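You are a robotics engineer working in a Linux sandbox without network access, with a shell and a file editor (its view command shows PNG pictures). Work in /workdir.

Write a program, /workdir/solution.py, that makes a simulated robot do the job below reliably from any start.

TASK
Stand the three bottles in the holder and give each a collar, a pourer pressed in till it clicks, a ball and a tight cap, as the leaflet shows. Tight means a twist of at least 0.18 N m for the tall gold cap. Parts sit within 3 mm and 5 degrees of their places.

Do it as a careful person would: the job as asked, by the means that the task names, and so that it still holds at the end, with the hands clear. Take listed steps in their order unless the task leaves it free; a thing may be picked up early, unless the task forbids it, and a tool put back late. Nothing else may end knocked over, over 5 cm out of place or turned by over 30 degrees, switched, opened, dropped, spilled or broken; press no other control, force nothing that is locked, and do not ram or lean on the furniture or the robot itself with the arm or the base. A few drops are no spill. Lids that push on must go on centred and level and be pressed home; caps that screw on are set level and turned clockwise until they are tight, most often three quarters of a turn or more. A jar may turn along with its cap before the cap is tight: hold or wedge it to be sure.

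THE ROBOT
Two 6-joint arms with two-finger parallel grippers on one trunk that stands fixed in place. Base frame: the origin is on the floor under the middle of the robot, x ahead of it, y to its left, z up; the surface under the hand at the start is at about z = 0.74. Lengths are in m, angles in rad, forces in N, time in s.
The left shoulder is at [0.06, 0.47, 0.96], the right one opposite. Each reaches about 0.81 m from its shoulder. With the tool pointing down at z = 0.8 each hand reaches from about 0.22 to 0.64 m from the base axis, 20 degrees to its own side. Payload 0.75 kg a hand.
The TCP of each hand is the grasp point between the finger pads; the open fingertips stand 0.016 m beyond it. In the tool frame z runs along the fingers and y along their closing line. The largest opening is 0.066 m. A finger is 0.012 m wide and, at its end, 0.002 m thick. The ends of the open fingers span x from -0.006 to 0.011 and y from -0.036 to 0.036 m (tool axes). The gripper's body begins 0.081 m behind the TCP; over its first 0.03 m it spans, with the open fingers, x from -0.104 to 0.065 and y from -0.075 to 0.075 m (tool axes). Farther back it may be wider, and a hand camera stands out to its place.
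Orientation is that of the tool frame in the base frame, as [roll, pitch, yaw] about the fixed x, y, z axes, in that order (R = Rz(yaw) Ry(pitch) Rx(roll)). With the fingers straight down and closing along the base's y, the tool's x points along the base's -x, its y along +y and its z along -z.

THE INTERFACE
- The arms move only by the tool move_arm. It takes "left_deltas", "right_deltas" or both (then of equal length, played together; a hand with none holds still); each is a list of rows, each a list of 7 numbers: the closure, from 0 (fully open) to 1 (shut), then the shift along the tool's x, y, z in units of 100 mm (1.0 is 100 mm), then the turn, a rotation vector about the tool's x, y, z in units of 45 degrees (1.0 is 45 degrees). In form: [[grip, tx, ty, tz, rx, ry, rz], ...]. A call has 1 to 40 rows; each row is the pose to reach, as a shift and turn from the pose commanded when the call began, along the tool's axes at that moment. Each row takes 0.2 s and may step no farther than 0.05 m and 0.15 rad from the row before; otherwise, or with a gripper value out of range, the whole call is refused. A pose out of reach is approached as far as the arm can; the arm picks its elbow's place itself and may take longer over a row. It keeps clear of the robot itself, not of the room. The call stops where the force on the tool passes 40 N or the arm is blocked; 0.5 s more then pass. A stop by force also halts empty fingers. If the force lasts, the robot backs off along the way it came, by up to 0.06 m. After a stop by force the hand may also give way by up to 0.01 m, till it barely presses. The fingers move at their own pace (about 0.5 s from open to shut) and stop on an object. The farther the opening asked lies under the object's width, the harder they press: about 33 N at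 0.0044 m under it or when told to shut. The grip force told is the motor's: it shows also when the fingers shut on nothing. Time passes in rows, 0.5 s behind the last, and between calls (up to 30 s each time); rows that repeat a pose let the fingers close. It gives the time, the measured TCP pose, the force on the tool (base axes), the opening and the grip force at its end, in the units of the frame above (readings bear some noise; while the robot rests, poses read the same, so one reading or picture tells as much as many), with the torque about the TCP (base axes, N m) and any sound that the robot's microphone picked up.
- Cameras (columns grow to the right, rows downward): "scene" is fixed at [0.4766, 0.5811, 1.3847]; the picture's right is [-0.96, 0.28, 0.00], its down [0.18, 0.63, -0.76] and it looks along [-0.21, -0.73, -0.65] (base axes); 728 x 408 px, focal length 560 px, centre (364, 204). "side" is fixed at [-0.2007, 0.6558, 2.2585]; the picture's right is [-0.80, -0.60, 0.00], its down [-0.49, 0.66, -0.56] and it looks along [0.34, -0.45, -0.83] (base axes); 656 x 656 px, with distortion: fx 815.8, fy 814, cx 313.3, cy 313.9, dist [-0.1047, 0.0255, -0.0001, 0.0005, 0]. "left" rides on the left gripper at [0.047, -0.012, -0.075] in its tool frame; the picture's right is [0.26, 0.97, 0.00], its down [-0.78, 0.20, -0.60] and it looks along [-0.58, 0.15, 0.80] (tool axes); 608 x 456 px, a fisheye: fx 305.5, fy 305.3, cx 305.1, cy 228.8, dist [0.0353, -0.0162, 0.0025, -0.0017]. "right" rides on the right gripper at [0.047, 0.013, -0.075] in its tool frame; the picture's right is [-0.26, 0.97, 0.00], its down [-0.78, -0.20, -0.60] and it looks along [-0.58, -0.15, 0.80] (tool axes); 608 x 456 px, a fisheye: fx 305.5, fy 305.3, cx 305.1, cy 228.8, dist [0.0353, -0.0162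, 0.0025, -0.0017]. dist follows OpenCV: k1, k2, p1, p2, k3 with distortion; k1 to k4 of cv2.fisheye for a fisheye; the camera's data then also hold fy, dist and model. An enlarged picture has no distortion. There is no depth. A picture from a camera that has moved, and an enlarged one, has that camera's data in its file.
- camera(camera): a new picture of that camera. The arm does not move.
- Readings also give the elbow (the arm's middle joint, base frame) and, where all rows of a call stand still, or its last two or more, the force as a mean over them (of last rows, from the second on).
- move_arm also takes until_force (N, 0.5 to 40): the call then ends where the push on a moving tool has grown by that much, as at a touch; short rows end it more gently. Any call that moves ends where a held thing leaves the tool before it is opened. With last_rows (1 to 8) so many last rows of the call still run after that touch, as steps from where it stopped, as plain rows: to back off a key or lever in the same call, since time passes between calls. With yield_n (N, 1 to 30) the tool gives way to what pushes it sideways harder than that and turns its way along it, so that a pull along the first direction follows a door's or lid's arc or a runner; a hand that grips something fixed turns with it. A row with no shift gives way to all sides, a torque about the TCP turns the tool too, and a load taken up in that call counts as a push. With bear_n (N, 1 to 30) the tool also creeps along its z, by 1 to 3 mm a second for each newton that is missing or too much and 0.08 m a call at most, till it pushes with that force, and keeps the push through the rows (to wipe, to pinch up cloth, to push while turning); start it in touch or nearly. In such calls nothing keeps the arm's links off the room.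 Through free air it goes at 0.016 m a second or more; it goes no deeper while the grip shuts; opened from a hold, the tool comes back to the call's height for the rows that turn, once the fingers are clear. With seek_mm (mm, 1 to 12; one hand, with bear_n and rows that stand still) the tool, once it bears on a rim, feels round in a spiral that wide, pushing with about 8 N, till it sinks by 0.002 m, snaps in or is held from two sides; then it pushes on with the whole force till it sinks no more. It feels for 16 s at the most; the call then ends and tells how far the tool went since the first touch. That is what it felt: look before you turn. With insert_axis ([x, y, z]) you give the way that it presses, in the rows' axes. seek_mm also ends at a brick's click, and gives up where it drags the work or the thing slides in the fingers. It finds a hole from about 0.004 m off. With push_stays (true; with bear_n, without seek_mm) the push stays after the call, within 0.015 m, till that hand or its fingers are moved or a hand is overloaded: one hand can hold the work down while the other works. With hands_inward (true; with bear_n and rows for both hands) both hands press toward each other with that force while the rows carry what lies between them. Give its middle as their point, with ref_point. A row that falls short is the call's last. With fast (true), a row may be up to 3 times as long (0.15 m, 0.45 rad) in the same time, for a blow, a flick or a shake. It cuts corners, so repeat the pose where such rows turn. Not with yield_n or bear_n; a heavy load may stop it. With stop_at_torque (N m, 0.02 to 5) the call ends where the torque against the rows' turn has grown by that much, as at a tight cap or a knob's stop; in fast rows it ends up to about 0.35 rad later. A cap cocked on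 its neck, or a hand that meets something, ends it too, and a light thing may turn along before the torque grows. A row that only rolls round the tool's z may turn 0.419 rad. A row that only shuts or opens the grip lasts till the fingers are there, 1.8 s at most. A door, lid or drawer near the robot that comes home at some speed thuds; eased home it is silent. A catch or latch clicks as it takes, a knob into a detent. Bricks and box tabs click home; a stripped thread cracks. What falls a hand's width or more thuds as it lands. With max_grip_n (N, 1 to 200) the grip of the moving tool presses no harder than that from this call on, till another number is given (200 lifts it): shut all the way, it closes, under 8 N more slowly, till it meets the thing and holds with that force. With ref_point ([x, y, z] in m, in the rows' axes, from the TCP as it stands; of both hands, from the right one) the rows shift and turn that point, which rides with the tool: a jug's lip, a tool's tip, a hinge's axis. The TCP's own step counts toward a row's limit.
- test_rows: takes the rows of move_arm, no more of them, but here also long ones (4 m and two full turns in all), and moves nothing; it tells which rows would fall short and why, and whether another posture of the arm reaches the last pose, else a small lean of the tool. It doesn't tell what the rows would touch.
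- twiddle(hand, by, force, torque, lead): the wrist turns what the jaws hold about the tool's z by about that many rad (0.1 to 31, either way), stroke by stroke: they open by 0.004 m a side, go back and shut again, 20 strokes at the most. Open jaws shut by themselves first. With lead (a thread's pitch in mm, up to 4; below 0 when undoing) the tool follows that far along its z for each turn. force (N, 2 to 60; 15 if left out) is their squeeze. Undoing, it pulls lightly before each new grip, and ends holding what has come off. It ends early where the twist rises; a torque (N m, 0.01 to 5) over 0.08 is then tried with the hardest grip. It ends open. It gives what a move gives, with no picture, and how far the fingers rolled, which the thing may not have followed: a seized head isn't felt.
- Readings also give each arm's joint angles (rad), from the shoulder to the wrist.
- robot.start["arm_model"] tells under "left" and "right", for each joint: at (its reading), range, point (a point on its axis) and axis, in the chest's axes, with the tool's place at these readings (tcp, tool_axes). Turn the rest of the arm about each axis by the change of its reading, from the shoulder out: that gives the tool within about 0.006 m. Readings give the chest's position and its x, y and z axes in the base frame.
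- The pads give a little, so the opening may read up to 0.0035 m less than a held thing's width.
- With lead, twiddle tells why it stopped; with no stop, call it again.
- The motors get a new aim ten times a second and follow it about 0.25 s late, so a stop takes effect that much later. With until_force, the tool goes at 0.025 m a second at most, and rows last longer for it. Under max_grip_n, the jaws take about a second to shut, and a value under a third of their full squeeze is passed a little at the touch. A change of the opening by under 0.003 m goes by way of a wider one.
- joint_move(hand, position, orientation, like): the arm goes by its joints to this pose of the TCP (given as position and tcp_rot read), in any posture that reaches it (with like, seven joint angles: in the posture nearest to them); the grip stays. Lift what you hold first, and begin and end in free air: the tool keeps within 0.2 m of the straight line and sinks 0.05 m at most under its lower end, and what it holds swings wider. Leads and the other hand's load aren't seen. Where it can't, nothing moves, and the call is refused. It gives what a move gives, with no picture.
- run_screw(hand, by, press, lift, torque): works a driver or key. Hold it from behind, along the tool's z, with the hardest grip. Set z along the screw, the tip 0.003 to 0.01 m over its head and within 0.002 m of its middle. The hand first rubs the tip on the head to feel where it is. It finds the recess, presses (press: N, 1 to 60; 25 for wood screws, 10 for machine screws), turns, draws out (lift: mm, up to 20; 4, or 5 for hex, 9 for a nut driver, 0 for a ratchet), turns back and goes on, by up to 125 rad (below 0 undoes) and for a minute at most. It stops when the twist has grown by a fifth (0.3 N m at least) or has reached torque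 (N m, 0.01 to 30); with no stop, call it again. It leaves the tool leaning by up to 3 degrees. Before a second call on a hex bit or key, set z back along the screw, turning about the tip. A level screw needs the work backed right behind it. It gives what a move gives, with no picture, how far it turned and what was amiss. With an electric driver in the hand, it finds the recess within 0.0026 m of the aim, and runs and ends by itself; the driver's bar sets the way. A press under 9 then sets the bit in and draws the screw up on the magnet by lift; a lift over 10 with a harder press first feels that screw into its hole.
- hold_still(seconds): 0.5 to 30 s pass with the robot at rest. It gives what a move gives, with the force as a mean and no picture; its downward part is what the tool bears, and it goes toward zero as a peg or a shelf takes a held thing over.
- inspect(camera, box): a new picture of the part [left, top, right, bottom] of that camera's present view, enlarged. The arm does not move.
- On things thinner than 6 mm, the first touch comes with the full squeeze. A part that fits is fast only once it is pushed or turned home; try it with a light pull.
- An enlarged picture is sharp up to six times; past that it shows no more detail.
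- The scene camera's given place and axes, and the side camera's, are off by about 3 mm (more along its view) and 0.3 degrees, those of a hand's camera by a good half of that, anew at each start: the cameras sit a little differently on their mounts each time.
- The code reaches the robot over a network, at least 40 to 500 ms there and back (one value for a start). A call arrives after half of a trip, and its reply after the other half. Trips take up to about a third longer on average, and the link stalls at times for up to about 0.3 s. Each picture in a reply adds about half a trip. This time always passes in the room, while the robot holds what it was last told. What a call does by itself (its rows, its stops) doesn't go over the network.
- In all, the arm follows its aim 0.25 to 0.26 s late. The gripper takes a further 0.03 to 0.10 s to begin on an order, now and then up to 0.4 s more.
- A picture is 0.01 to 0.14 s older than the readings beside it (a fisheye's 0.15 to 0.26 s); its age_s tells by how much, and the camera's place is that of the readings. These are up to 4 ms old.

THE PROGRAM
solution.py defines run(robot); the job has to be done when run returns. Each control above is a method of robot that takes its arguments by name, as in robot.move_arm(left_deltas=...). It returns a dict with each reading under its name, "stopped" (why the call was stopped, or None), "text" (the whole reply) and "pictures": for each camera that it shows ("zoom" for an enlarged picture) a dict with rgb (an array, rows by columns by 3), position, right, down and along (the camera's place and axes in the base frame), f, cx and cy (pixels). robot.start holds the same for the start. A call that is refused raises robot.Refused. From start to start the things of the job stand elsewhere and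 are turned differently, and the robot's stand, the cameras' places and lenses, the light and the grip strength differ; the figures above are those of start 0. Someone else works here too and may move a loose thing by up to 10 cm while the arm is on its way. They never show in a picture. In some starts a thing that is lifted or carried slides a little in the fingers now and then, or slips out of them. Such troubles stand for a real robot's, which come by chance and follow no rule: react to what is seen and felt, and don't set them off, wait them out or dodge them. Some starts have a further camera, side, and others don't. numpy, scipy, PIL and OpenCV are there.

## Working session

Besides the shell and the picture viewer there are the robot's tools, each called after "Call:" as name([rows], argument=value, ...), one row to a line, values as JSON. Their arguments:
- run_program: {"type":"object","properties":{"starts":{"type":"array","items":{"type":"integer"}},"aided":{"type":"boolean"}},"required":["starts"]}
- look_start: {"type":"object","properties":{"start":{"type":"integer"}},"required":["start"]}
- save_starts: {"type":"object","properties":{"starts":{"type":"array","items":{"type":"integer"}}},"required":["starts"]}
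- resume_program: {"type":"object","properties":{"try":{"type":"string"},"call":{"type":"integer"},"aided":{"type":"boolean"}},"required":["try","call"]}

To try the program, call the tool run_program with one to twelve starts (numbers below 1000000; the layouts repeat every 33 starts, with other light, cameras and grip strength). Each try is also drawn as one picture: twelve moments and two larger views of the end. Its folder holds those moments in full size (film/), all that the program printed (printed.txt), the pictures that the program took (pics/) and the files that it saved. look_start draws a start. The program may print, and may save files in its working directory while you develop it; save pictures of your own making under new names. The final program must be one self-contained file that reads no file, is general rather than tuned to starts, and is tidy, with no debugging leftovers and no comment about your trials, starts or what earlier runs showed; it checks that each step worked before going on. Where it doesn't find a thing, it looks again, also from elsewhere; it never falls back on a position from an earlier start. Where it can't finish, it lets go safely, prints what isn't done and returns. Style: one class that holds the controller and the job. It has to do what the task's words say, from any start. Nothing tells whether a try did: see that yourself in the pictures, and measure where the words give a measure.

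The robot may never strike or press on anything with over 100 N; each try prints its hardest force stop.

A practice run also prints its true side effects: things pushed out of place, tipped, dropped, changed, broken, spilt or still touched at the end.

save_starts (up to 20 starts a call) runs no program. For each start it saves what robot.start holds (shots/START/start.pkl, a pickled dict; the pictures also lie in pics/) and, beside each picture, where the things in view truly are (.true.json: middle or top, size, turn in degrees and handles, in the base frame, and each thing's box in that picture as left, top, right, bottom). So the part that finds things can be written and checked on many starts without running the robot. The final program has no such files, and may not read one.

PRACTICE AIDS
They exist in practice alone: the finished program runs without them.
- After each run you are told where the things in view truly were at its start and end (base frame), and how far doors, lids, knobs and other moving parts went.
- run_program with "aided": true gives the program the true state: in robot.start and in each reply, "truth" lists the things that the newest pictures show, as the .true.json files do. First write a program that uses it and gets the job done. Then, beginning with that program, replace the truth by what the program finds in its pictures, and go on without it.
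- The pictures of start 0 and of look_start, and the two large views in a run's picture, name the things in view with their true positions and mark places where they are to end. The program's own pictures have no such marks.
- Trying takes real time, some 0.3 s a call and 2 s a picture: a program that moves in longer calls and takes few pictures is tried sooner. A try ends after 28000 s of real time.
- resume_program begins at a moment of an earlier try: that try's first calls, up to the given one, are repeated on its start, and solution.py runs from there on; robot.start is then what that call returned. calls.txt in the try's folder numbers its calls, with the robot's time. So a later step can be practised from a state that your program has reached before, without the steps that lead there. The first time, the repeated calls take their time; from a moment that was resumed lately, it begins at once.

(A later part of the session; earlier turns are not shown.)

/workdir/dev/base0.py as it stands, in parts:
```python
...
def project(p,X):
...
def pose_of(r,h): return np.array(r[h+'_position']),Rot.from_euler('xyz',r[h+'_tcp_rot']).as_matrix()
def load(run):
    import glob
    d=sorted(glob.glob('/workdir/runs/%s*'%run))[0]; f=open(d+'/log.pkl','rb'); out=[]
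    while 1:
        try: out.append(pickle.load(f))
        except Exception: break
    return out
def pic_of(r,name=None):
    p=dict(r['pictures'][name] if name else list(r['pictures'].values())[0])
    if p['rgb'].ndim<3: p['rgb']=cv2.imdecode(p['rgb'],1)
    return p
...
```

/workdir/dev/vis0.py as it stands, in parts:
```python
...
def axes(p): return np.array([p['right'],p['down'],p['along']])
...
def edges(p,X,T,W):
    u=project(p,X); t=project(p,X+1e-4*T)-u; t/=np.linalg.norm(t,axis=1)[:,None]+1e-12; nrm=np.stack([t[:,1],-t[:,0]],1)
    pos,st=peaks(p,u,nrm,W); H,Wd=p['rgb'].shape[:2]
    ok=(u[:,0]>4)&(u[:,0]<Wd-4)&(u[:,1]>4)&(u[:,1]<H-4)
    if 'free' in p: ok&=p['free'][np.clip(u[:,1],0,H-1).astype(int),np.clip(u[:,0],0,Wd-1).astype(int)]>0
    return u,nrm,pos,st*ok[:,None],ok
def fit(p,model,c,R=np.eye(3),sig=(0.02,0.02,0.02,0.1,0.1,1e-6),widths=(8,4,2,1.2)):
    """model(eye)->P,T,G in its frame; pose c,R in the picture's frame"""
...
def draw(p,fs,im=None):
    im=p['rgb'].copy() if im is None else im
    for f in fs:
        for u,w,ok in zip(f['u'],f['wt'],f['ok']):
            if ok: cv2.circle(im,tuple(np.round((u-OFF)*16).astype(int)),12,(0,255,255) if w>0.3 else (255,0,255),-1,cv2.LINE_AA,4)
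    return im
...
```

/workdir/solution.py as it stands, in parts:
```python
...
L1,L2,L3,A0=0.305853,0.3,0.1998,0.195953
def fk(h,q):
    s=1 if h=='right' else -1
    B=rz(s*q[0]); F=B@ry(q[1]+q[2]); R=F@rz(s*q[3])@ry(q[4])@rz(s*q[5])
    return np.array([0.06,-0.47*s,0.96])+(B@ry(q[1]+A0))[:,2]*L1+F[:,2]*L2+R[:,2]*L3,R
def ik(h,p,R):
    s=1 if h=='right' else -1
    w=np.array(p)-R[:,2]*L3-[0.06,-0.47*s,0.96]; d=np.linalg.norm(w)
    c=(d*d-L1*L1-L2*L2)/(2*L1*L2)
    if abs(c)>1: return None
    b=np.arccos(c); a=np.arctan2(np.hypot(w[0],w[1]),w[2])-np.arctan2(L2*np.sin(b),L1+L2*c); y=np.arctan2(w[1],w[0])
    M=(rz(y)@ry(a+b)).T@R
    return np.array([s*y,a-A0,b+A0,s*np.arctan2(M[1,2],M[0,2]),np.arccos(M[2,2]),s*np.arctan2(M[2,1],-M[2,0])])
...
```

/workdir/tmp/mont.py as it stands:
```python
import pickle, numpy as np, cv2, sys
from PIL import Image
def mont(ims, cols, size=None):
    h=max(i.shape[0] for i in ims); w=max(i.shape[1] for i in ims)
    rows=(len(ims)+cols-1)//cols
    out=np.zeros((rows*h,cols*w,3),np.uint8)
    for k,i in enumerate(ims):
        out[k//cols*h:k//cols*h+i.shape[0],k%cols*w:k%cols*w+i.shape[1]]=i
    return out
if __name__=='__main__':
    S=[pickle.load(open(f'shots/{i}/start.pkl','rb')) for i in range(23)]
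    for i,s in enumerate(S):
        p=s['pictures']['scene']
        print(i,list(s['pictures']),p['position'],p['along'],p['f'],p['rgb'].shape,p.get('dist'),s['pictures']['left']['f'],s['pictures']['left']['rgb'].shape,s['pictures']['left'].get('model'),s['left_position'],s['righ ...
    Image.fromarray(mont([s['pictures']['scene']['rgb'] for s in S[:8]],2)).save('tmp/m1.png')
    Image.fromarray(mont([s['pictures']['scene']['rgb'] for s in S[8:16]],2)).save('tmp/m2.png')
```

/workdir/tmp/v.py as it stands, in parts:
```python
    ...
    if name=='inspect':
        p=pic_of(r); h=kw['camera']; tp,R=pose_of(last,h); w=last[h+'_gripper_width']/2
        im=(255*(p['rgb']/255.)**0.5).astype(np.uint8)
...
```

View /workdir/start0/pics/000_scene.png

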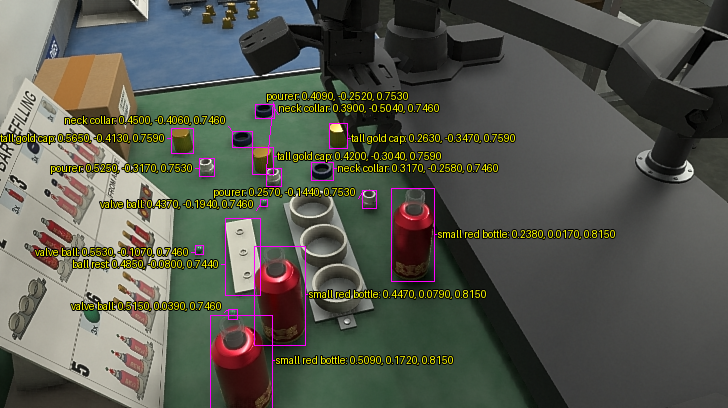

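```bash
cd /workdir; cat tmp/m.py; cat tmp/truth.py; cat tmp/ba.py; ls shots/0 shots/0/pics; ls runs/009_start0 runs/009_start0/pics pics; python -c "
import json
d=json.load(open('shots/0/pics/'+[f for f in __import__('os').listdir('shots/0/pics') if 'true' in f and 'scene' in f][0]))
print(json.dumps(d)[:2500])"
```

```text
import sys,numpy as np,cv2
from PIL import Image
sys.path.insert(0,'/workdir/tmp')
from mont import mont
out,cols,sc=sys.argv[1],int(sys.argv[2]),float(sys.argv[3])
ims=[]
for f in sys.argv[4:]:
    i=np.array(Image.open(f).convert('RGB'))
    if sc!=1: i=cv2.resize(i,None,fx=sc,fy=sc,interpolation=cv2.INTER_AREA if sc<1 else cv2.INTER_CUBIC)
    cv2.putText(i,f.split('/')[-1][:-4],(3,12),0,0.4,(255,255,0),1)
    ims.append(i)
Image.fromarray(mont(ims,cols)).save(out)
import json,glob,numpy as np
def things(i):
    out={}
    for f in glob.glob(f'/workdir/shots/{i}/pics/*.true.json'):
        for t in json.load(open(f))['things']:
            out[(t['name'],tuple(t.get('centre',t.get('top'))))]=t
    return out
if __name__=='__main__':
    A={}
    for i in range(23):
        T=things(i)
        s=''
        for n in ['ball rest','small red bottle','valve ball']:
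            s+=' | '+n[-4:]+' '+' '.join('(%.2f,%.2f%s)'%(c[0],c[1],(',%.3f'%c[2] if n=='valve ball' and c[2]>0.747 else (',%d'%T[(m,c)]['yaw'] if n=='ball rest' else ''))) for m,c in T if m==n)
        print(i,len(T),s)
        for (n,c),t in T.items(): A.setdefault(n,[]).append(list(c)+t['size']+[t.get('tilt',0)])
    for n,a in A.items():
        a=np.array(a); print(n,len(a),a.min(0),a.max(0))
from tp import *
from scipy.optimize import least_squares
def RV(v): return Rot.from_rotvec(v).as_matrix()
# x: 0-5 offsets, 6-8 sag, 9-14 camera, 15-20 base, 21-23 lengths, 24-29 backlash, 30-35 gain
def true_cam(h,q,x,mount,sg):
    s=1 if h=='right' else -1; q=q.copy(); q0=q.copy()
    p,R=fk(h,q); rad=rz(s*q[0])[:,0]
    a=np.sin(q[1]+A0)*L1; b=np.sin(q[1]+q[2])*L2; c=R[:,2]@rad*0.1
    q+=x[:6]+x[24:30]*sg+x[30:36]*(q0-[0.7,0.3,1.5,0,1.2,0]); q[1]+=x[6]*(a*1.4+b*0.8+c*.5); q[2]+=x[7]*(b*.8+c*.5); q[4]+=x[8]*c*4
    p,R=fk(h,q); B=rz(s*q[0]); p=p+(B@ry(q[1]+A0))[:,2]*x[21]+(B@ry(q[1]+q[2]))[:,2]*x[22]+R[:,2]*x[23]
    S=np.array([0.06,-0.47*s,0.96]); E=RV(x[18:21]); p=S+x[15:18]+E@(p-S); R=E@R
    return p+R@(mount[0]+x[9:12]),mount[1]@RV(x[12:15]).T@R.T,p,R
def with_pose(p,c,A): return dict(p,position=c,right=A[0],down=A[1],along=A[2])
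SIG=np.r_[[.05]*6,[.05]*3,[.002]*3,[.003]*3,[.003]*3,[.01]*3,[.002]*3,[.005]*6,[.02]*6]
def solve(h,V,mount,obs,X0,use,x=None):
    sig=np.full(36,1e-7); sig[use]=SIG[use]
    def res(z,full=False):
        x=np.zeros(36); x[use]=z[:len(use)]*SIG[use]; X=X0+np.c_[z[len(use):].reshape(-1,2)*ls[:,None],np.zeros(len(X0))]; out=[]
        for v,o in zip(V,obs):
            if not o: continue
            c,A,_,_=true_cam(h,v['q'],x,mount,v['sg']); ids=[a[0] for a in o]
            out.append((project(with_pose(v['p'],c,A),X[ids])-[a[1] for a in o]))
        if full: return x,X,out
        return np.r_[np.vstack(out).ravel()/0.5,z]
    ls=np.r_[[0.0003]*(len(X0)-3),[0.003]*3]
    r=least_squares(res,np.zeros(len(use)+2*len(X0)),loss='soft_l1',max_nfev=12); return res(r.x,True)
if __name__=='__main__':
  O=pickle.load(open('tmp/tp.pkl','rb')); keep={}
  for (run,h),rs in O.items():
    if run!=sys.argv[1]: continue
    L=load(run); P={n:r for n,name,kw,r in L if name=='camera'}; st=L[0][3]
    p,R=pose_of(st,h); c=st['pictures'][h]; mount=(R.T@(c['position']-p),axes(c)@R)
    K={'small red bottle':([BODY,NECK],.1),'neck collar':([COLLAR],.01),'pourer':([POURER],.02),'tall gold cap':([CAP],.03)}
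    T=[(*K[t['name']],t['centre'][:2]) for t in st['truth'] if t['name'] in K]+[([RING],.025,(0.36,y)) for y in(-0.142,-0.05,0.042)]
    X0=np.array([[*t[2],0.74+t[1]] for t in T]); V=[]
    for a in rs:
        p=pic_of(P[a['n']]); R=axes(p).T@mount[1]; U,_,W=np.linalg.svd(R); R=U@W; tp=p['position']-R@mount[0]; q=ik(h,tp,R)
        e=ik(h,*a['cmd'])-q
        V.append(dict(p=p,q=q,sg=np.clip((e-[0,-.02,-.008,0,0,0])/[.003,.015,.008,.003,.005,.003],-1,1),pose=(tp+a['dp']+a['E']@(p['position']-tp),axes(p)@a['E'].T),last=a['last']))
    free=finger_free([v['p']['rgb'] for v in V])
    for it in range(2):
        obs=[]
        for v in V:
            p=with_pose(v['p'],*v['pose']); p['free']=free; o=[]
            for i,t in enumerate(T):
                u=project(p,X0[i])[0]
                if (abs(u-[304,228])>[280,210]).any(): continue
                c0=np.r_[t[2],.74]; M=multi(t[0])(p['position']-c0); f=fit(p,lambda e:M,c0,sig=(.01,.01,.0003,1e-6,1e-6,1e-6),widths=(2,1.2))
                if f['ok'].mean()>0.9 and f['score']>0.6: o.append((i,project(p,f['c']+[0,0,t[1]])[0]))
            obs.append(o)
        x,X,out=solve(h,V,mount,obs,X0,list(range(15)))
        for v in V: v['pose']=true_cam(h,v['q'],x,mount,v['sg'])[:2]
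    for v in V: v['p']={k:w for k,w in v['p'].items() if k not in('rgb','soft')}
    keep[h]=(V,mount,obs,X0)
    print(run,h,sum(map(len,obs)))
    for name,use in(('off+cam',[*range(6),*range(9,15)]),('+sag',[*range(15)]),('+base',[*range(21)]),('+len',[*range(15),21,22,23]),('+lash',[*range(15),*range(24,30)]),('+gain',[*range(15),*range(30,36)])):
        x,X,out=solve(h,V,mount,obs,X0,use); r=np.linalg.norm(np.vstack(out),axis=1)
        print(name,'median %.2f p90 %.2f'%(np.median(r),np.percentile(r,90)),np.round(x[use]*1e3,1))
    print(X[-3:,:2].ravel())
  pickle.dump(keep,open('tmp/ba_%s.pkl'%sys.argv[1],'wb'))
shots/0:
pics
start.pkl

shots/0/pics:
000_left.json
000_left.png
000_left.true.json
000_right.json
000_right.png
000_right.true.json
000_scene.json
000_scene.png
000_scene.true.json
000_side.json
000_side.png
000_side.true.json
pics:

runs/009_start0:
calls.txt
film
film.png
log.pkl
pics
printed.txt
solution.py

runs/009_start0/pics:
000_left.json
000_left.png
000_right.json
000_right.png
000_scene.json
000_scene.png
000_side.json
000_side.png
004_zoom.json
004_zoom.png
007_zoom.json
007_zoom.png
009_zoom.json
009_zoom.png
011_zoom.json
011_zoom.png
014_zoom.json
014_zoom.png
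016_zoom.json
016_zoom.png
018_zoom.json
018_zoom.png
021_zoom.json
021_zoom.png
025_scene.json
025_scene.png
{"time_s": 0.0, "things": [{"name": "small red bottle", "centre": [0.509, 0.172, 0.815], "size": [0.059, 0.059, 0.15], "yaw": -25.0, "tilt": 0, "foot_top_z": [0.74, 0.89], "box": [210, 315, 272, 408]}, {"name": "neck collar", "centre": [0.317, -0.258, 0.746], "size": [0.04, 0.04, 0.013], "yaw": -42.0, "tilt": 0, "foot_top_z": [0.74, 0.753], "box": [311, 162, 333, 180]}, {"name": "valve ball", "centre": [0.437, -0.194, 0.746], "size": [0.013, 0.013, 0.013], "yaw": -162.0, "tilt": 0, "foot_top_z": [0.74, 0.753], "box": [260, 199, 267, 206]}, {"name": "small red bottle", "centre": [0.238, 0.017, 0.815], "size": [0.059, 0.059, 0.15], "yaw": -108.0, "tilt": 0, "foot_top_z": [0.74, 0.89], "box": [391, 188, 434, 281]}, {"name": "neck collar", "centre": [0.39, -0.504, 0.746], "size": [0.04, 0.04, 0.013], "yaw": -143.0, "tilt": 0, "foot_top_z": [0.74, 0.753], "box": [255, 104, 274, 118]}, {"name": "valve ball", "centre": [0.515, 0.039, 0.746], "size": [0.013, 0.013, 0.013], "yaw": 129.0, "tilt": 0, "foot_top_z": [0.74, 0.753], "box": [228, 309, 237, 319]}, {"name": "small red bottle", "centre": [0.447, 0.079, 0.815], "size": [0.059, 0.059, 0.15], "yaw": 71.0, "tilt": 0, "foot_top_z": [0.74, 0.89], "box": [254, 246, 305, 345]}, {"name": "neck collar", "centre": [0.45, -0.406, 0.746], "size": [0.04, 0.04, 0.013], "yaw": 27.0, "tilt": 0, "foot_top_z": [0.74, 0.753], "box": [232, 131, 252, 147]}, {"name": "valve ball", "centre": [0.553, -0.107, 0.746], "size": [0.013, 0.013, 0.013], "yaw": -100.0, "tilt": 0, "foot_top_z": [0.74, 0.753], "box": [195, 245, 203, 254]}, {"name": "pourer", "centre": [0.257, -0.144, 0.753], "size": [0.026, 0.026, 0.027], "yaw": 143.0, "tilt": 0, "foot_top_z":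 [0.74, 0.767], "box": [362, 190, 376, 208]}, {"name": "tall gold cap", "centre": [0.565, -0.413, 0.759], "size": [0.035, 0.035, 0.039], "yaw": 127.0, "tilt": 0, "foot_top_z": [0.74, 0.779], "box": [171, 128, 193, 153]}, {"name": "pourer", "centre": [0.525, -0.317, 0.753], "size": [0.026, 0.026, 0.027], "yaw": -3.0, "tilt": 0, "foot_top_z": [0.74, 0.767], "box": [199, 158, 214, 176]}, {"name": "tall gold cap", "centre": [0.42, -0.304, 0.759], "size": [0.035, 0.035, 0.039], "yaw": -87.0, "tilt": 0, "foot_top_z": [0.74, 0.779], "box": [252, 147, 273, 174]}, {"name": "pourer", "centre": [0.409, -0.252, 0.753], "size": [0.026, 0.026, 0.027], "yaw": -12.0, "tilt": 0, "foot_top_z": [0.74, 0.767], "box": [266, 168, 281, 186]}, {"name": "tall gold cap", "centre": [0.263, -0.347, 0.759], "size": 
```

```bash
cd /workdir; python tmp/m.py tmp/m1.png 2 1 runs/009_start0/pics/004_zoom.png runs/009_start0/pics/007_zoom.png runs/009_start0/pics/009_zoom.png runs/009_start0/pics/016_zoom.png; cat runs/009_start0/calls.txt | cut -c1-200
```

```text
1 1.4 s joint_move
2 3.1 s joint_move
3 4.5 s move_arm
4 4.6 s inspect
5 6.3 s move_arm
6 6.3 s inspect
7 8.0 s move_arm
8 8.1 s inspect
9 10.0 s move_arm
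10 10.1 s inspect
11 11.5 s move_arm
12 11.6 s inspect
13 13.3 s move_arm
14 13.4 s inspect
15 15.1 s move_arm
16 15.1 s inspect
17 16.8 s move_arm
18 16.9 s inspect
19 19.7 s joint_move
20 21.9 s joint_move
21 22.0 s camera
22 25.1 s joint_move
23 25.2 s test_rows
24 25.3 s test_rows
25 25.4 s test_rows
26 25.5 s test_rows
27 25.5 s test_rows
28 25.6 s test_rows
29 25.7 s test_rows
30 25.8 s test_rows
31 25.9 s test_rows
32 25.9 s test_rows
33 26.0 s test_rows
34 26.1 s test_rows
```

View /workdir/tmp/m1.png

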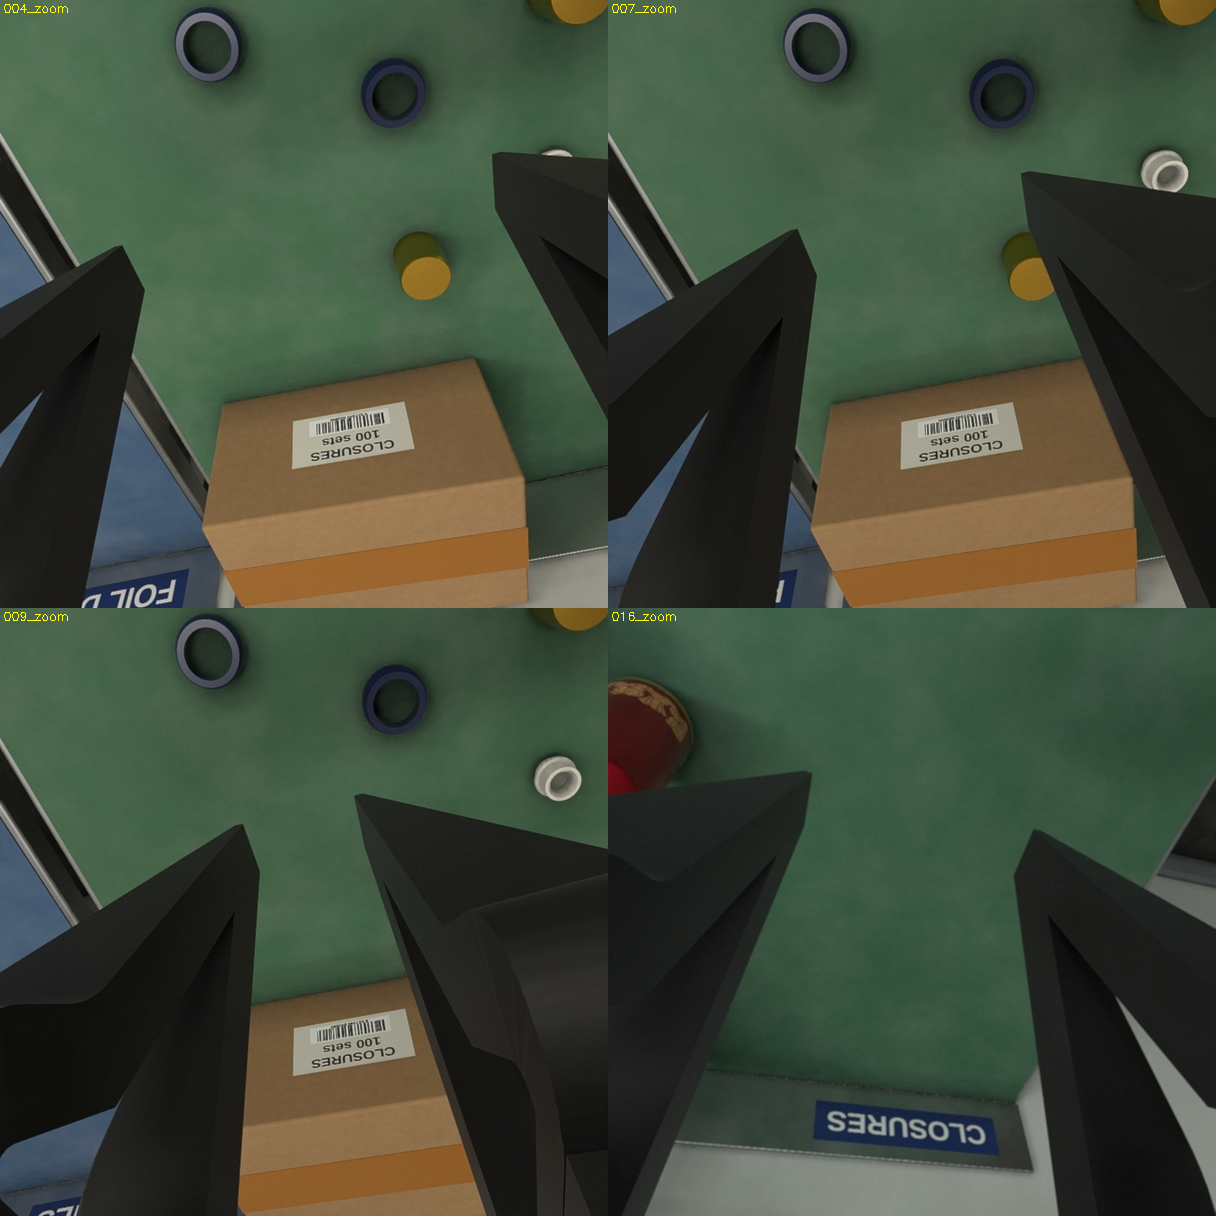

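```bash
cd /workdir; export OMP_NUM_THREADS=1; cat > tmp/fg.py <<'E'
import sys; sys.path[:0]=['/workdir/dev','/workdir/tmp']
from vis0 import *
from scipy.optimize import least_squares
L=load('009'); V=[]; last=None
M={}
for h in('left','right'):
    A=[]
    for i in range(23):
        st=pickle.load(open(f'shots/{i}/start.pkl','rb')); p,R=pose_of(st,h); c=st['pictures'][h]
        A.append(np.r_[R.T@(c['position']-p),(axes(c)@R).ravel(),st['chest position']])
    A=np.array(A); print(h,A.mean(0),A.std(0)); M[h]=(A.mean(0)[:3],A.mean(0)[3:12].reshape(3,3))
def tool(p,h): return dict(p,position=M[h][0],right=M[h][1][0],down=M[h][1][1],along=M[h][1][2])
k=0
for n,name,kw,r in L:
    if name=='move_arm': last=r
    if name=='inspect':
        h=kw['camera']; V.append((h,last[h+'_gripper_width'],tool(pic_of(r),h)))
def fingers(w,s,n=30,D=0.03):
    x1,x2,k1,k2,m,t,dy=s; P=[];T=[]
    for g in(-1,1):
        y=w/2+dy
        for a,b,nn in(((x1,y,.016),(x2,y,.016),n//2),((x1,y,.016),(x1-k1*D,y,.016-D),n),((x2,y+t,.016),(x2+k2*D*.5,y+t+m*D*.5,.016-D*.5),n)):
            a,b=np.array(a)*[1,g,1],np.array(b)*[1,g,1]; P.append(a+np.outer(np.linspace(.1,.9,nn),b-a)); T.append(np.tile((b-a)/np.linalg.norm(b-a),(nn,1)))
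    return np.vstack(P),np.vstack(T),np.zeros(sum(map(len,P)))
s0=np.array([-.0021,.0071,.36,.36,.33,.0015,0]); ss=np.array([.002,.002,.2,.2,.2,.002,.0005])
z=np.zeros(7+6)
for W in(25,15,8,4,2,1.5):
    O=[]
    for h,w,p in V:
        d=z[7:10] if h=='left' else z[10:]
        P,T,_=fingers(w,s0+z[:7]*ss); u,nrm,pos,st,ok=edges(p,P-d*.002,T,2*W); sc=st**3*np.exp(-.5*(pos/W)**2); k=sc.argmax(1); ii=np.arange(len(u))
        O.append((u+nrm*pos[ii,k][:,None],nrm,sc[ii,k]>0.3))
    def res(z):
        out=[z]
        for (h,w,p),(hit,nrm,ok) in zip(V,O):
            d=z[7:10] if h=='left' else z[10:]
            out.append((((project(p,fingers(w,s0+z[:7]*ss)[0]-d*.002)-hit)*nrm).sum(1))[ok]/(W/2))
        return np.concatenate(out)
    r=least_squares(res,z,loss='soft_l1'); z=r.x
    print(W,len(r.fun),np.median(abs(r.fun))*W/2,(s0+z[:7]*ss)*1e3,z[7:]*2)
s=s0+z[:7]*ss
for h,w,p in V:
    f=fit(p,lambda e:fingers(w,s),np.zeros(3),sig=(.003,.003,.003,1e-6,1e-6,1e-6),widths=(16,8,4,2,1.2)); print(h,w,-f['c']*1e3,round(f['score'],2))
for h in('left','right'):
    A=[]
    for i in range(23):
        st=pickle.load(open(f'shots/{i}/start.pkl','rb')); p=tool(st['pictures'][h],h)
        f=fit(p,lambda e:fingers(.0661,s),np.zeros(3),sig=(.003,.003,.003,1e-6,1e-6,1e-6),widths=(8,4,2,1.2)); A.append(np.r_[-f['c']*1e3,f['score']])
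    A=np.array(A); print(h,'first',A[0],'median',np.median(A,0),'sd',A.std(0),'min',A.min(0),'max',A.max(0))
E
python tmp/fg.py
```

```text
left [ 0.0471 -0.0125 -0.0753  0.2557  0.9668  0.0001 -0.7757  0.2052 -0.5968 -0.577   0.1525  0.8024 -0.      0.      0.96  ] [0.0012 0.0011 0.0002 0.0009 0.0003 0.0009 0.0005 0.0009 0.0008 0.0008 0.001  0.0006 0.0001 0.0001 0.0001]
right [ 0.0472  0.0125 -0.0744 -0.2559  0.9667 -0.0001 -0.7756 -0.2054 -0.5969 -0.577  -0.1527  0.8023 -0.      0.      0.96  ] [0.0002 0.0002 0.0002 0.0011 0.0003 0.0011 0.0006 0.0011 0.0008 0.0008 0.001  0.0006 0.0001 0.0001 0.0001]
25 1212 1.3811834340235938 [ -2.8267   6.7301 115.0149 257.013  387.5447   2.2054   0.8994] [ 0.0945 -0.2813 -4.0581  1.0829 -0.7442 -4.0656]
15 1211 0.7914259061555537 [ -2.9945   7.1728 154.6385 254.1459 337.406    0.944    0.6682] [-0.0813 -0.3377 -3.8717  0.9057 -0.679  -3.4368]
8 1194 0.4721889586728324 [ -3.179    7.3682 154.7898 224.0743 380.1176   0.6449   0.7444] [-0.1552 -0.3468 -4.1974  0.9237 -0.653  -3.6761]
4 1178 0.45670099437196887 [ -3.1014   7.4479 153.9018 213.5548 409.0901   0.5993   0.6442] [-0.2315 -0.3433 -3.9143  0.8504 -0.6574 -3.3931]
2 1108 0.39724769266571025 [ -3.0832   7.4692 151.9873 210.3142 418.7971   0.6422   0.6058] [-0.2599 -0.3413 -3.7669  0.8432 -0.6394 -3.3093]
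1.5 1026 0.34805276541214586 [ -3.061    7.5018 144.722  209.5698 421.1814   0.7796   0.5398] [-0.2976 -0.3249 -3.4938  0.8298 -0.6332 -3.1091]
right 0.0661 [ 0.831  -0.5269 -3.1312] 0.7
right 0.0399 [ 1.0874 -0.443  -3.8781] 0.78
right 0.0199 [ 1.8235 -0.2769 -5.666 ] 0.56
right 0.0655 [ 0.742  -0.5604 -2.9224] 0.69
left 0.0661 [-0.4376 -0.242  -3.0889] 0.56
left 0.0399 [-0.2664 -0.3425 -3.5717] 0.67
left 0.0199 [ 0.0899 -0.4596 -4.4792] 0.55
left 0.0655 [-0.5241 -0.2075 -2.8439] 0.58
left first [-0.2733 -0.2514 -3.3836  0.7601] median [-0.5649 -0.0038 -2.0745  0.7181] sd [1.1351 0.9617 1.7243 0.0389] min [-2.6688 -1.695  -4.7981  0.6275] max [1.6837 2.1288 3.4678 0.7871]
right first [ 0.7569 -0.635  -3.081   0.8173] median [-0.7307 -0.296  -2.4207  0.7278] sd [1.1251 0.8996 1.3814 0.064 ] min [-2.7061 -2.4684 -4.3277  0.5662] max [1.8849 1.2348 0.9745 0.8228]
```

```bash
cd /workdir; export OMP_NUM_THREADS=1; python - <<'E'
s=open('tmp/fg.py').read()
s=s.replace("x1,x2,k1,k2,m,t,dy=s;","x1,x2,k1,k2,m,t,dy,z0,mi,gain,yt=s;").replace("y=w/2+dy","y=w/2+dy+gain*(w-.04)/2")
s=s.replace("((x1,y,.016),(x2,y,.016),n//2),((x1,y,.016),(x1-k1*D,y,.016-D),n),((x2,y+t,.016),(x2+k2*D*.5,y+t+m*D*.5,.016-D*.5),n)","((x1,y,z0),(x2,y+yt,z0),n//2),((x1,y,z0),(x1-k1*D,y+mi*D,z0-D),n),((x2,y+t,z0),(x2+k2*D*.5,y+t+m*D*.5,z0-D*.5),n)")
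s=s.replace(".0015,0]); ss=np.array([.002,.002,.2,.2,.2,.002,.0005])",".0015,0,.016,0,0,0]); ss=np.array([.002,.002,.2,.2,.2,.002,.002,.00001,.1,.05,.001])")
s=s.replace("7+6","17").replace("z[7:10]","z[11:14]").replace("z[10:]","z[14:]").replace("z[:7]","z[:11]").replace("z[7:]","z[11:]").replace("print(h,A.mean(0),A.std(0));","")
s+='''
from mont import mont
ims=[]
for h,w,p in (V[1],V[6]):
    f=fit(p,lambda e:fingers(w,s),np.zeros(3),sig=(.003,.003,.003,1e-6,1e-6,1e-6),widths=(16,8,4,2,1.2)); ims.append(draw(p,[f],np.clip(p['rgb']*2.0,0,255).astype(np.uint8))[120:480])
Image.fromarray(mont(ims,2)).save('tmp/m1.png')
'''
open('tmp/fg.py','w').write(s)
E
python tmp/fg.py
```

```text
25 1216 0.5271124857481191 [ -1.8386   7.3838 348.638  255.9695 426.4252   3.0153  -0.2593  16.      95.4108 -19.9267  -0.0652] [-0.7758 -0.1522 -0.2795  0.1839 -0.8419 -0.342 ]
15 1214 0.26521970730799366 [ -1.9446   7.5742 347.6087 242.5219 372.375    2.0378  -0.3295  16.      96.2514 -17.2095   0.0427] [-0.8255 -0.1693 -0.5452  0.1471 -0.848  -0.1652]
8 1201 0.20066109304795926 [ -1.9799   7.7242 345.0222 216.593  404.0198   2.0411  -0.3314  16.      94.7822 -17.2661   0.0572] [-0.9286 -0.1565 -0.6249  0.1267 -0.8312 -0.1212]
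4 1203 0.1948035281634208 [ -1.9825   7.7476 345.5086 210.4089 418.8624   1.9484  -0.3349  16.      95.0601 -17.1714   0.0663] [-0.9389 -0.1565 -0.6349  0.1167 -0.8298 -0.1268]
2 1201 0.19343154999805798 [ -1.9784   7.751  345.8938 208.9381 423.2781   1.9231  -0.3368  16.      95.2484 -17.1417   0.0706] [-0.9412 -0.1567 -0.6389  0.1115 -0.8287 -0.128 ]
1.5 1199 0.18821114440029996 [ -1.9786   7.7518 345.8355 208.4101 424.708    1.919   -0.337   16.      95.2878 -17.1467   0.0715] [-0.9403 -0.1575 -0.6406  0.1104 -0.8281 -0.1268]
right 0.0661 [ 0.1622 -0.7975 -0.264 ] 0.88
right 0.0399 [ 0.0756 -0.8416 -0.0502] 0.96
right 0.0199 [ 0.2036 -0.8254 -0.3144] 0.95
right 0.0655 [ 0.0601 -0.8271 -0.0249] 0.89
left 0.0661 [-0.8963 -0.172  -0.8006] 0.85
left 0.0399 [-0.9822 -0.1413 -0.5237] 0.95
left 0.0199 [-0.9047 -0.1648 -0.6548] 0.94
left 0.0655 [-0.9874 -0.1458 -0.5573] 0.87
left first [-0.9194 -0.0695 -0.584   0.9651] median [-1.1249  0.13    0.3759  0.935 ] sd [1.1295 0.9466 1.7313 0.0318] min [-3.2096 -1.6029 -2.3193  0.8569] max [1.1004 2.2249 5.8568 0.9651]
right first [ 0.0425 -0.776  -0.1643  0.9459] median [-1.2417 -0.4785  0.0176  0.9352] sd [1.1949 1.0905 1.2337 0.0525] min [-3.279  -2.6012 -2.0939  0.7501] max [1.2069 2.6605 2.3595 0.9767]
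```

View /workdir/tmp/m1.png

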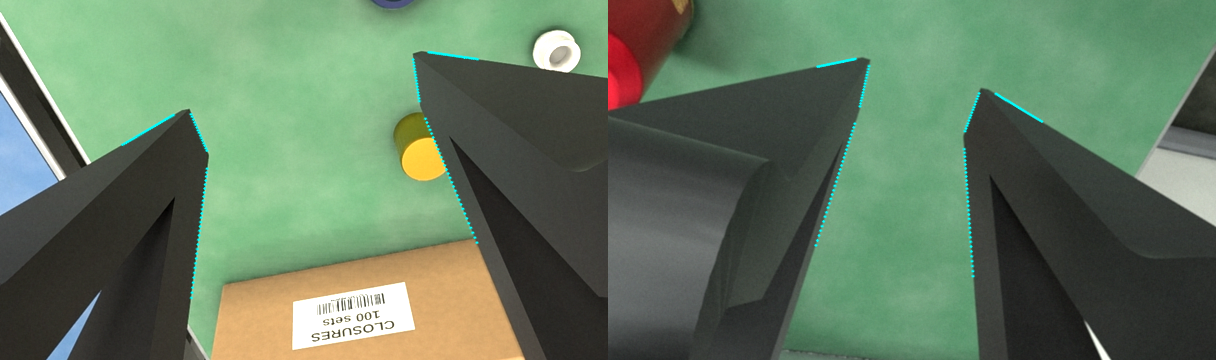

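```bash
cd /workdir; export OMP_NUM_THREADS=1
cat > tmp/k.py <<'E'
import sys; sys.path[:0]=['/workdir/dev','/workdir/tmp']
from vis0 import *
st=pickle.load(open('shots/0/start.pkl','rb')); print(st.keys()); am=st['arm_model']; print(type(am['right']), str(am['right'])[:1500])
for run in('008_start0','008_start33','006_start5'):
    L=load(run); cmd=None; D=[]
    for i,(n,name,kw,r) in enumerate(L):
        if name=='note' and kw.get('hand')=='right' and L[i-1][1] in('move_arm','joint_move'):
            r=L[i-1][3]; q=ik('right',*pose_of(r,'right')); qc=ik('right',*kw['cmd'])
            if q is None or qc is None: continue
            p,R=fk('right',q); J=np.zeros((6,6))
            for j in range(6):
                p2,R2=fk('right',q+1e-6*np.eye(6)[j]); J[:,j]=np.r_[p2-p,Rot.from_matrix(R2@R.T).as_rotvec()]*1e6
            D.append(np.r_[qc-q,J.T@np.r_[r['right_contact_force'],r['right_wrist_torque']],q])
    D=np.array(D); D=D[abs(D[:,:6]).max(1)<.1]; print(run,len(D))
    for j in range(6):
        A=np.c_[D[:,j],np.ones(len(D)),np.sin(D[:,13]+A0),np.sin(D[:,13]+D[:,14])]; x=np.linalg.lstsq(A,D[:,6+j],rcond=None)[0]; print(j,x,'sd',D[:,6+j].std().round(3),(A@x-D[:,6+j]).std().round(3))
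E
python tmp/k.py; sed -n '/^def run/,$p' runs/008_start0/solution.py | head -50
```

```text
dict_keys(['stopped', 'text', 'time', 'left_position', 'left_tcp_rot', 'left_contact_force', 'left_wrist_torque', 'left_gripper_width', 'left_gripper_force', 'left_joint angles', 'left_elbow', 'right_position', 'right_tcp_rot', 'right_contact_force', 'right_wrist_torque', 'right_gripper_width', 'right_gripper_force', 'right_joint angles', 'right_elbow', 'chest position', 'chest axes', 'pictures', 'arm_model'])
<class 'dict'> {'at': [0.8786, 0.14207, 0.0, 1.44286, 0.00087, 1.56731, 0.87738], 'range': [[-3.05433, 3.05433], [-1.81514, 1.22173], [0.0, 0.0], [0.03491, 3.10669], [-3.05433, 3.05433], [-1.8326, 2.19911], [-3.05433, 3.05433]], 'point': [[0.06, -0.47, -0.048], [0.06, -0.47, 0.0], [0.06, -0.47, 0.0], [0.1248, -0.3919, 0.2885], [0.2524, -0.2379, 0.2857], [0.3162, -0.161, 0.2843], [0.3154, -0.1618, 0.1795]], 'axis': [[0.0, 0.0, 1.0], [-0.7698, 0.6382, 0.0], [0.0, 0.0, 0.0], [-0.7698, 0.6382, 0.0], [0.6382, 0.7698, -0.0142], [-0.7698, 0.6382, 0.0008], [-0.0074, -0.0077, -0.9999]], 'slides': [False, False, False, False, False, False, False], 'tcp': [0.3148, -0.1625, 0.0845], 'tool_axes': [[-1.0, -0.0004, 0.0067], [-0.0004, 1.0, -0.0077], [-0.0067, -0.0077, -0.9999]]}
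008_start0 56
0 [-37.0166  -0.3705  -0.2792   0.6029] sd 0.362 0.34
1 [-5.447  -3.3841 -2.9364  5.4104] sd 1.678 1.63
2 [-303.6415   -1.9419    3.7944   -2.243 ] sd 3.405 2.226
3 [-9.056  -0.3141 -0.1691  0.4552] sd 0.137 0.132
4 [268.6482  -1.2051   5.71    -2.291 ] sd 2.184 1.662
5 [-5.9319  0.0013 -0.0261  0.018 ] sd 0.039 0.029
008_start33 56
0 [-33.4578  -0.0406   0.1961  -0.0411] sd 0.427 0.405
1 [ 3.7003 -4.5358 -3.7642  7.298 ] sd 1.73 1.669
2 [-263.595     2.6996    2.9953   -6.7429] sd 3.587 2.821
3 [-7.8865 -0.0081  0.2167 -0.1325] sd 0.133 0.129
4 [149.8999   2.3076   5.0604  -6.0703] sd 2.328 2.158
5 [-3.4206 -0.0648 -0.1448  0.1726] sd 0.036 0.027
006_start5 112
0 [-45.978    0.995    0.0672  -1.0521] sd 0.297 0.266
1 [-28.6436  -9.5137  -0.2736   9.8837] sd 1.68 1.601
2 [-341.6856    6.1925    1.2017   -9.3534] sd 3.673 1.882
3 [-32.5167   0.4109  -0.0257  -0.3862] sd 0.192 0.16
4 [-76.3621  -5.0283   1.929    4.6432] sd 2.126 2.035
5 [-2.6449 -0.0102  0.004   0.005 ] sd 0.037 0.035
def run(robot):
    b=Base(robot); h='right'; rng=np.random.default_rng(0)
    b.jm('left',[0.3,0.47,1.08],DOWN); b.jm(h,[0.3,-0.2,1.0],DOWN)
    X=np.array([0.238,0.017,0.87]); P=X+[0,0,0.065]; az=np.arctan2(X[1]+0.47,X[0]-0.06); R=rz(az)@DOWN
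    b.go(h,P+[0,0,0.03],R); b.go(h,P,hold=2); q0=ik(h,P,R)
    def look(kind,X=X,rad=0.04): b.robot.note(kind=kind,X=[*X[:2],0.74]); b.zoom(h,X,rad)
    for k in [1,2,3,2,1,0,-1,-2,-3,-4,-5,-6,-4,-2,-1,0]:
        path(b,h,[q0+k*np.array([0.004,0.007,-0.008,-0.008,0.006,0.006])]*3); look('loop')
    up=ik(h,P+[0,0,0.03],R)-q0+[0.015,0,0,0.015,0,0.015]
    for k in range(6):
        path(b,h,[q0+up*t for t in(1,1,1,.7,.45,.25,.1,0,0)]); look('repeat')
    for k in range(6):
        b.robot.note(kind='dither'); a=np.array([.01,.0,.015,.015,.02,.015])
        path(b,h,[q0+up*rng.normal(size=6)*[1,0,.5,1,.5,1]]*3+[q0+a*t for t in(1,-.9,.8,-.7,.6,-.5,.4,-.3,.2,-.1,0)]); look('dither')
    for yaw,tilt in((-2,0),(-1,0),(1,0),(2,0),(0,0),(0,0.4),(0.6,0.4),(-0.6,0.4),(0,0)):
        b.go(h,P+[0,0,0.012],rz(az+yaw)@ry(np.pi-tilt),hold=3); look('turn')
    b.go(h,[0.28,-0.05,0.96])
    for X in ([0.36,-0.142,0.765],):
      for z in (0.82,0.95):
        for yaw in(-1.5,0,1.5):
            b.go(h,[X[0],X[1],z],rz(0.83+yaw)@DOWN,hold=3); look('ring',np.array(X),0.05)
    for kind,X in (('pourer',[0.257,-0.144,0.76]),('cap',[0.565,-0.413,0.77]),('cap',[0.263,-0.347,0.77])):
        b.go(h,[X[0],X[1],0.86],rz(0.5)@DOWN)
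        for yaw in(-1,1):
            b.go(h,[X[0],X[1],0.82],rz(0.5+yaw)@DOWN,hold=3); look(kind,np.array(X),0.035)
```

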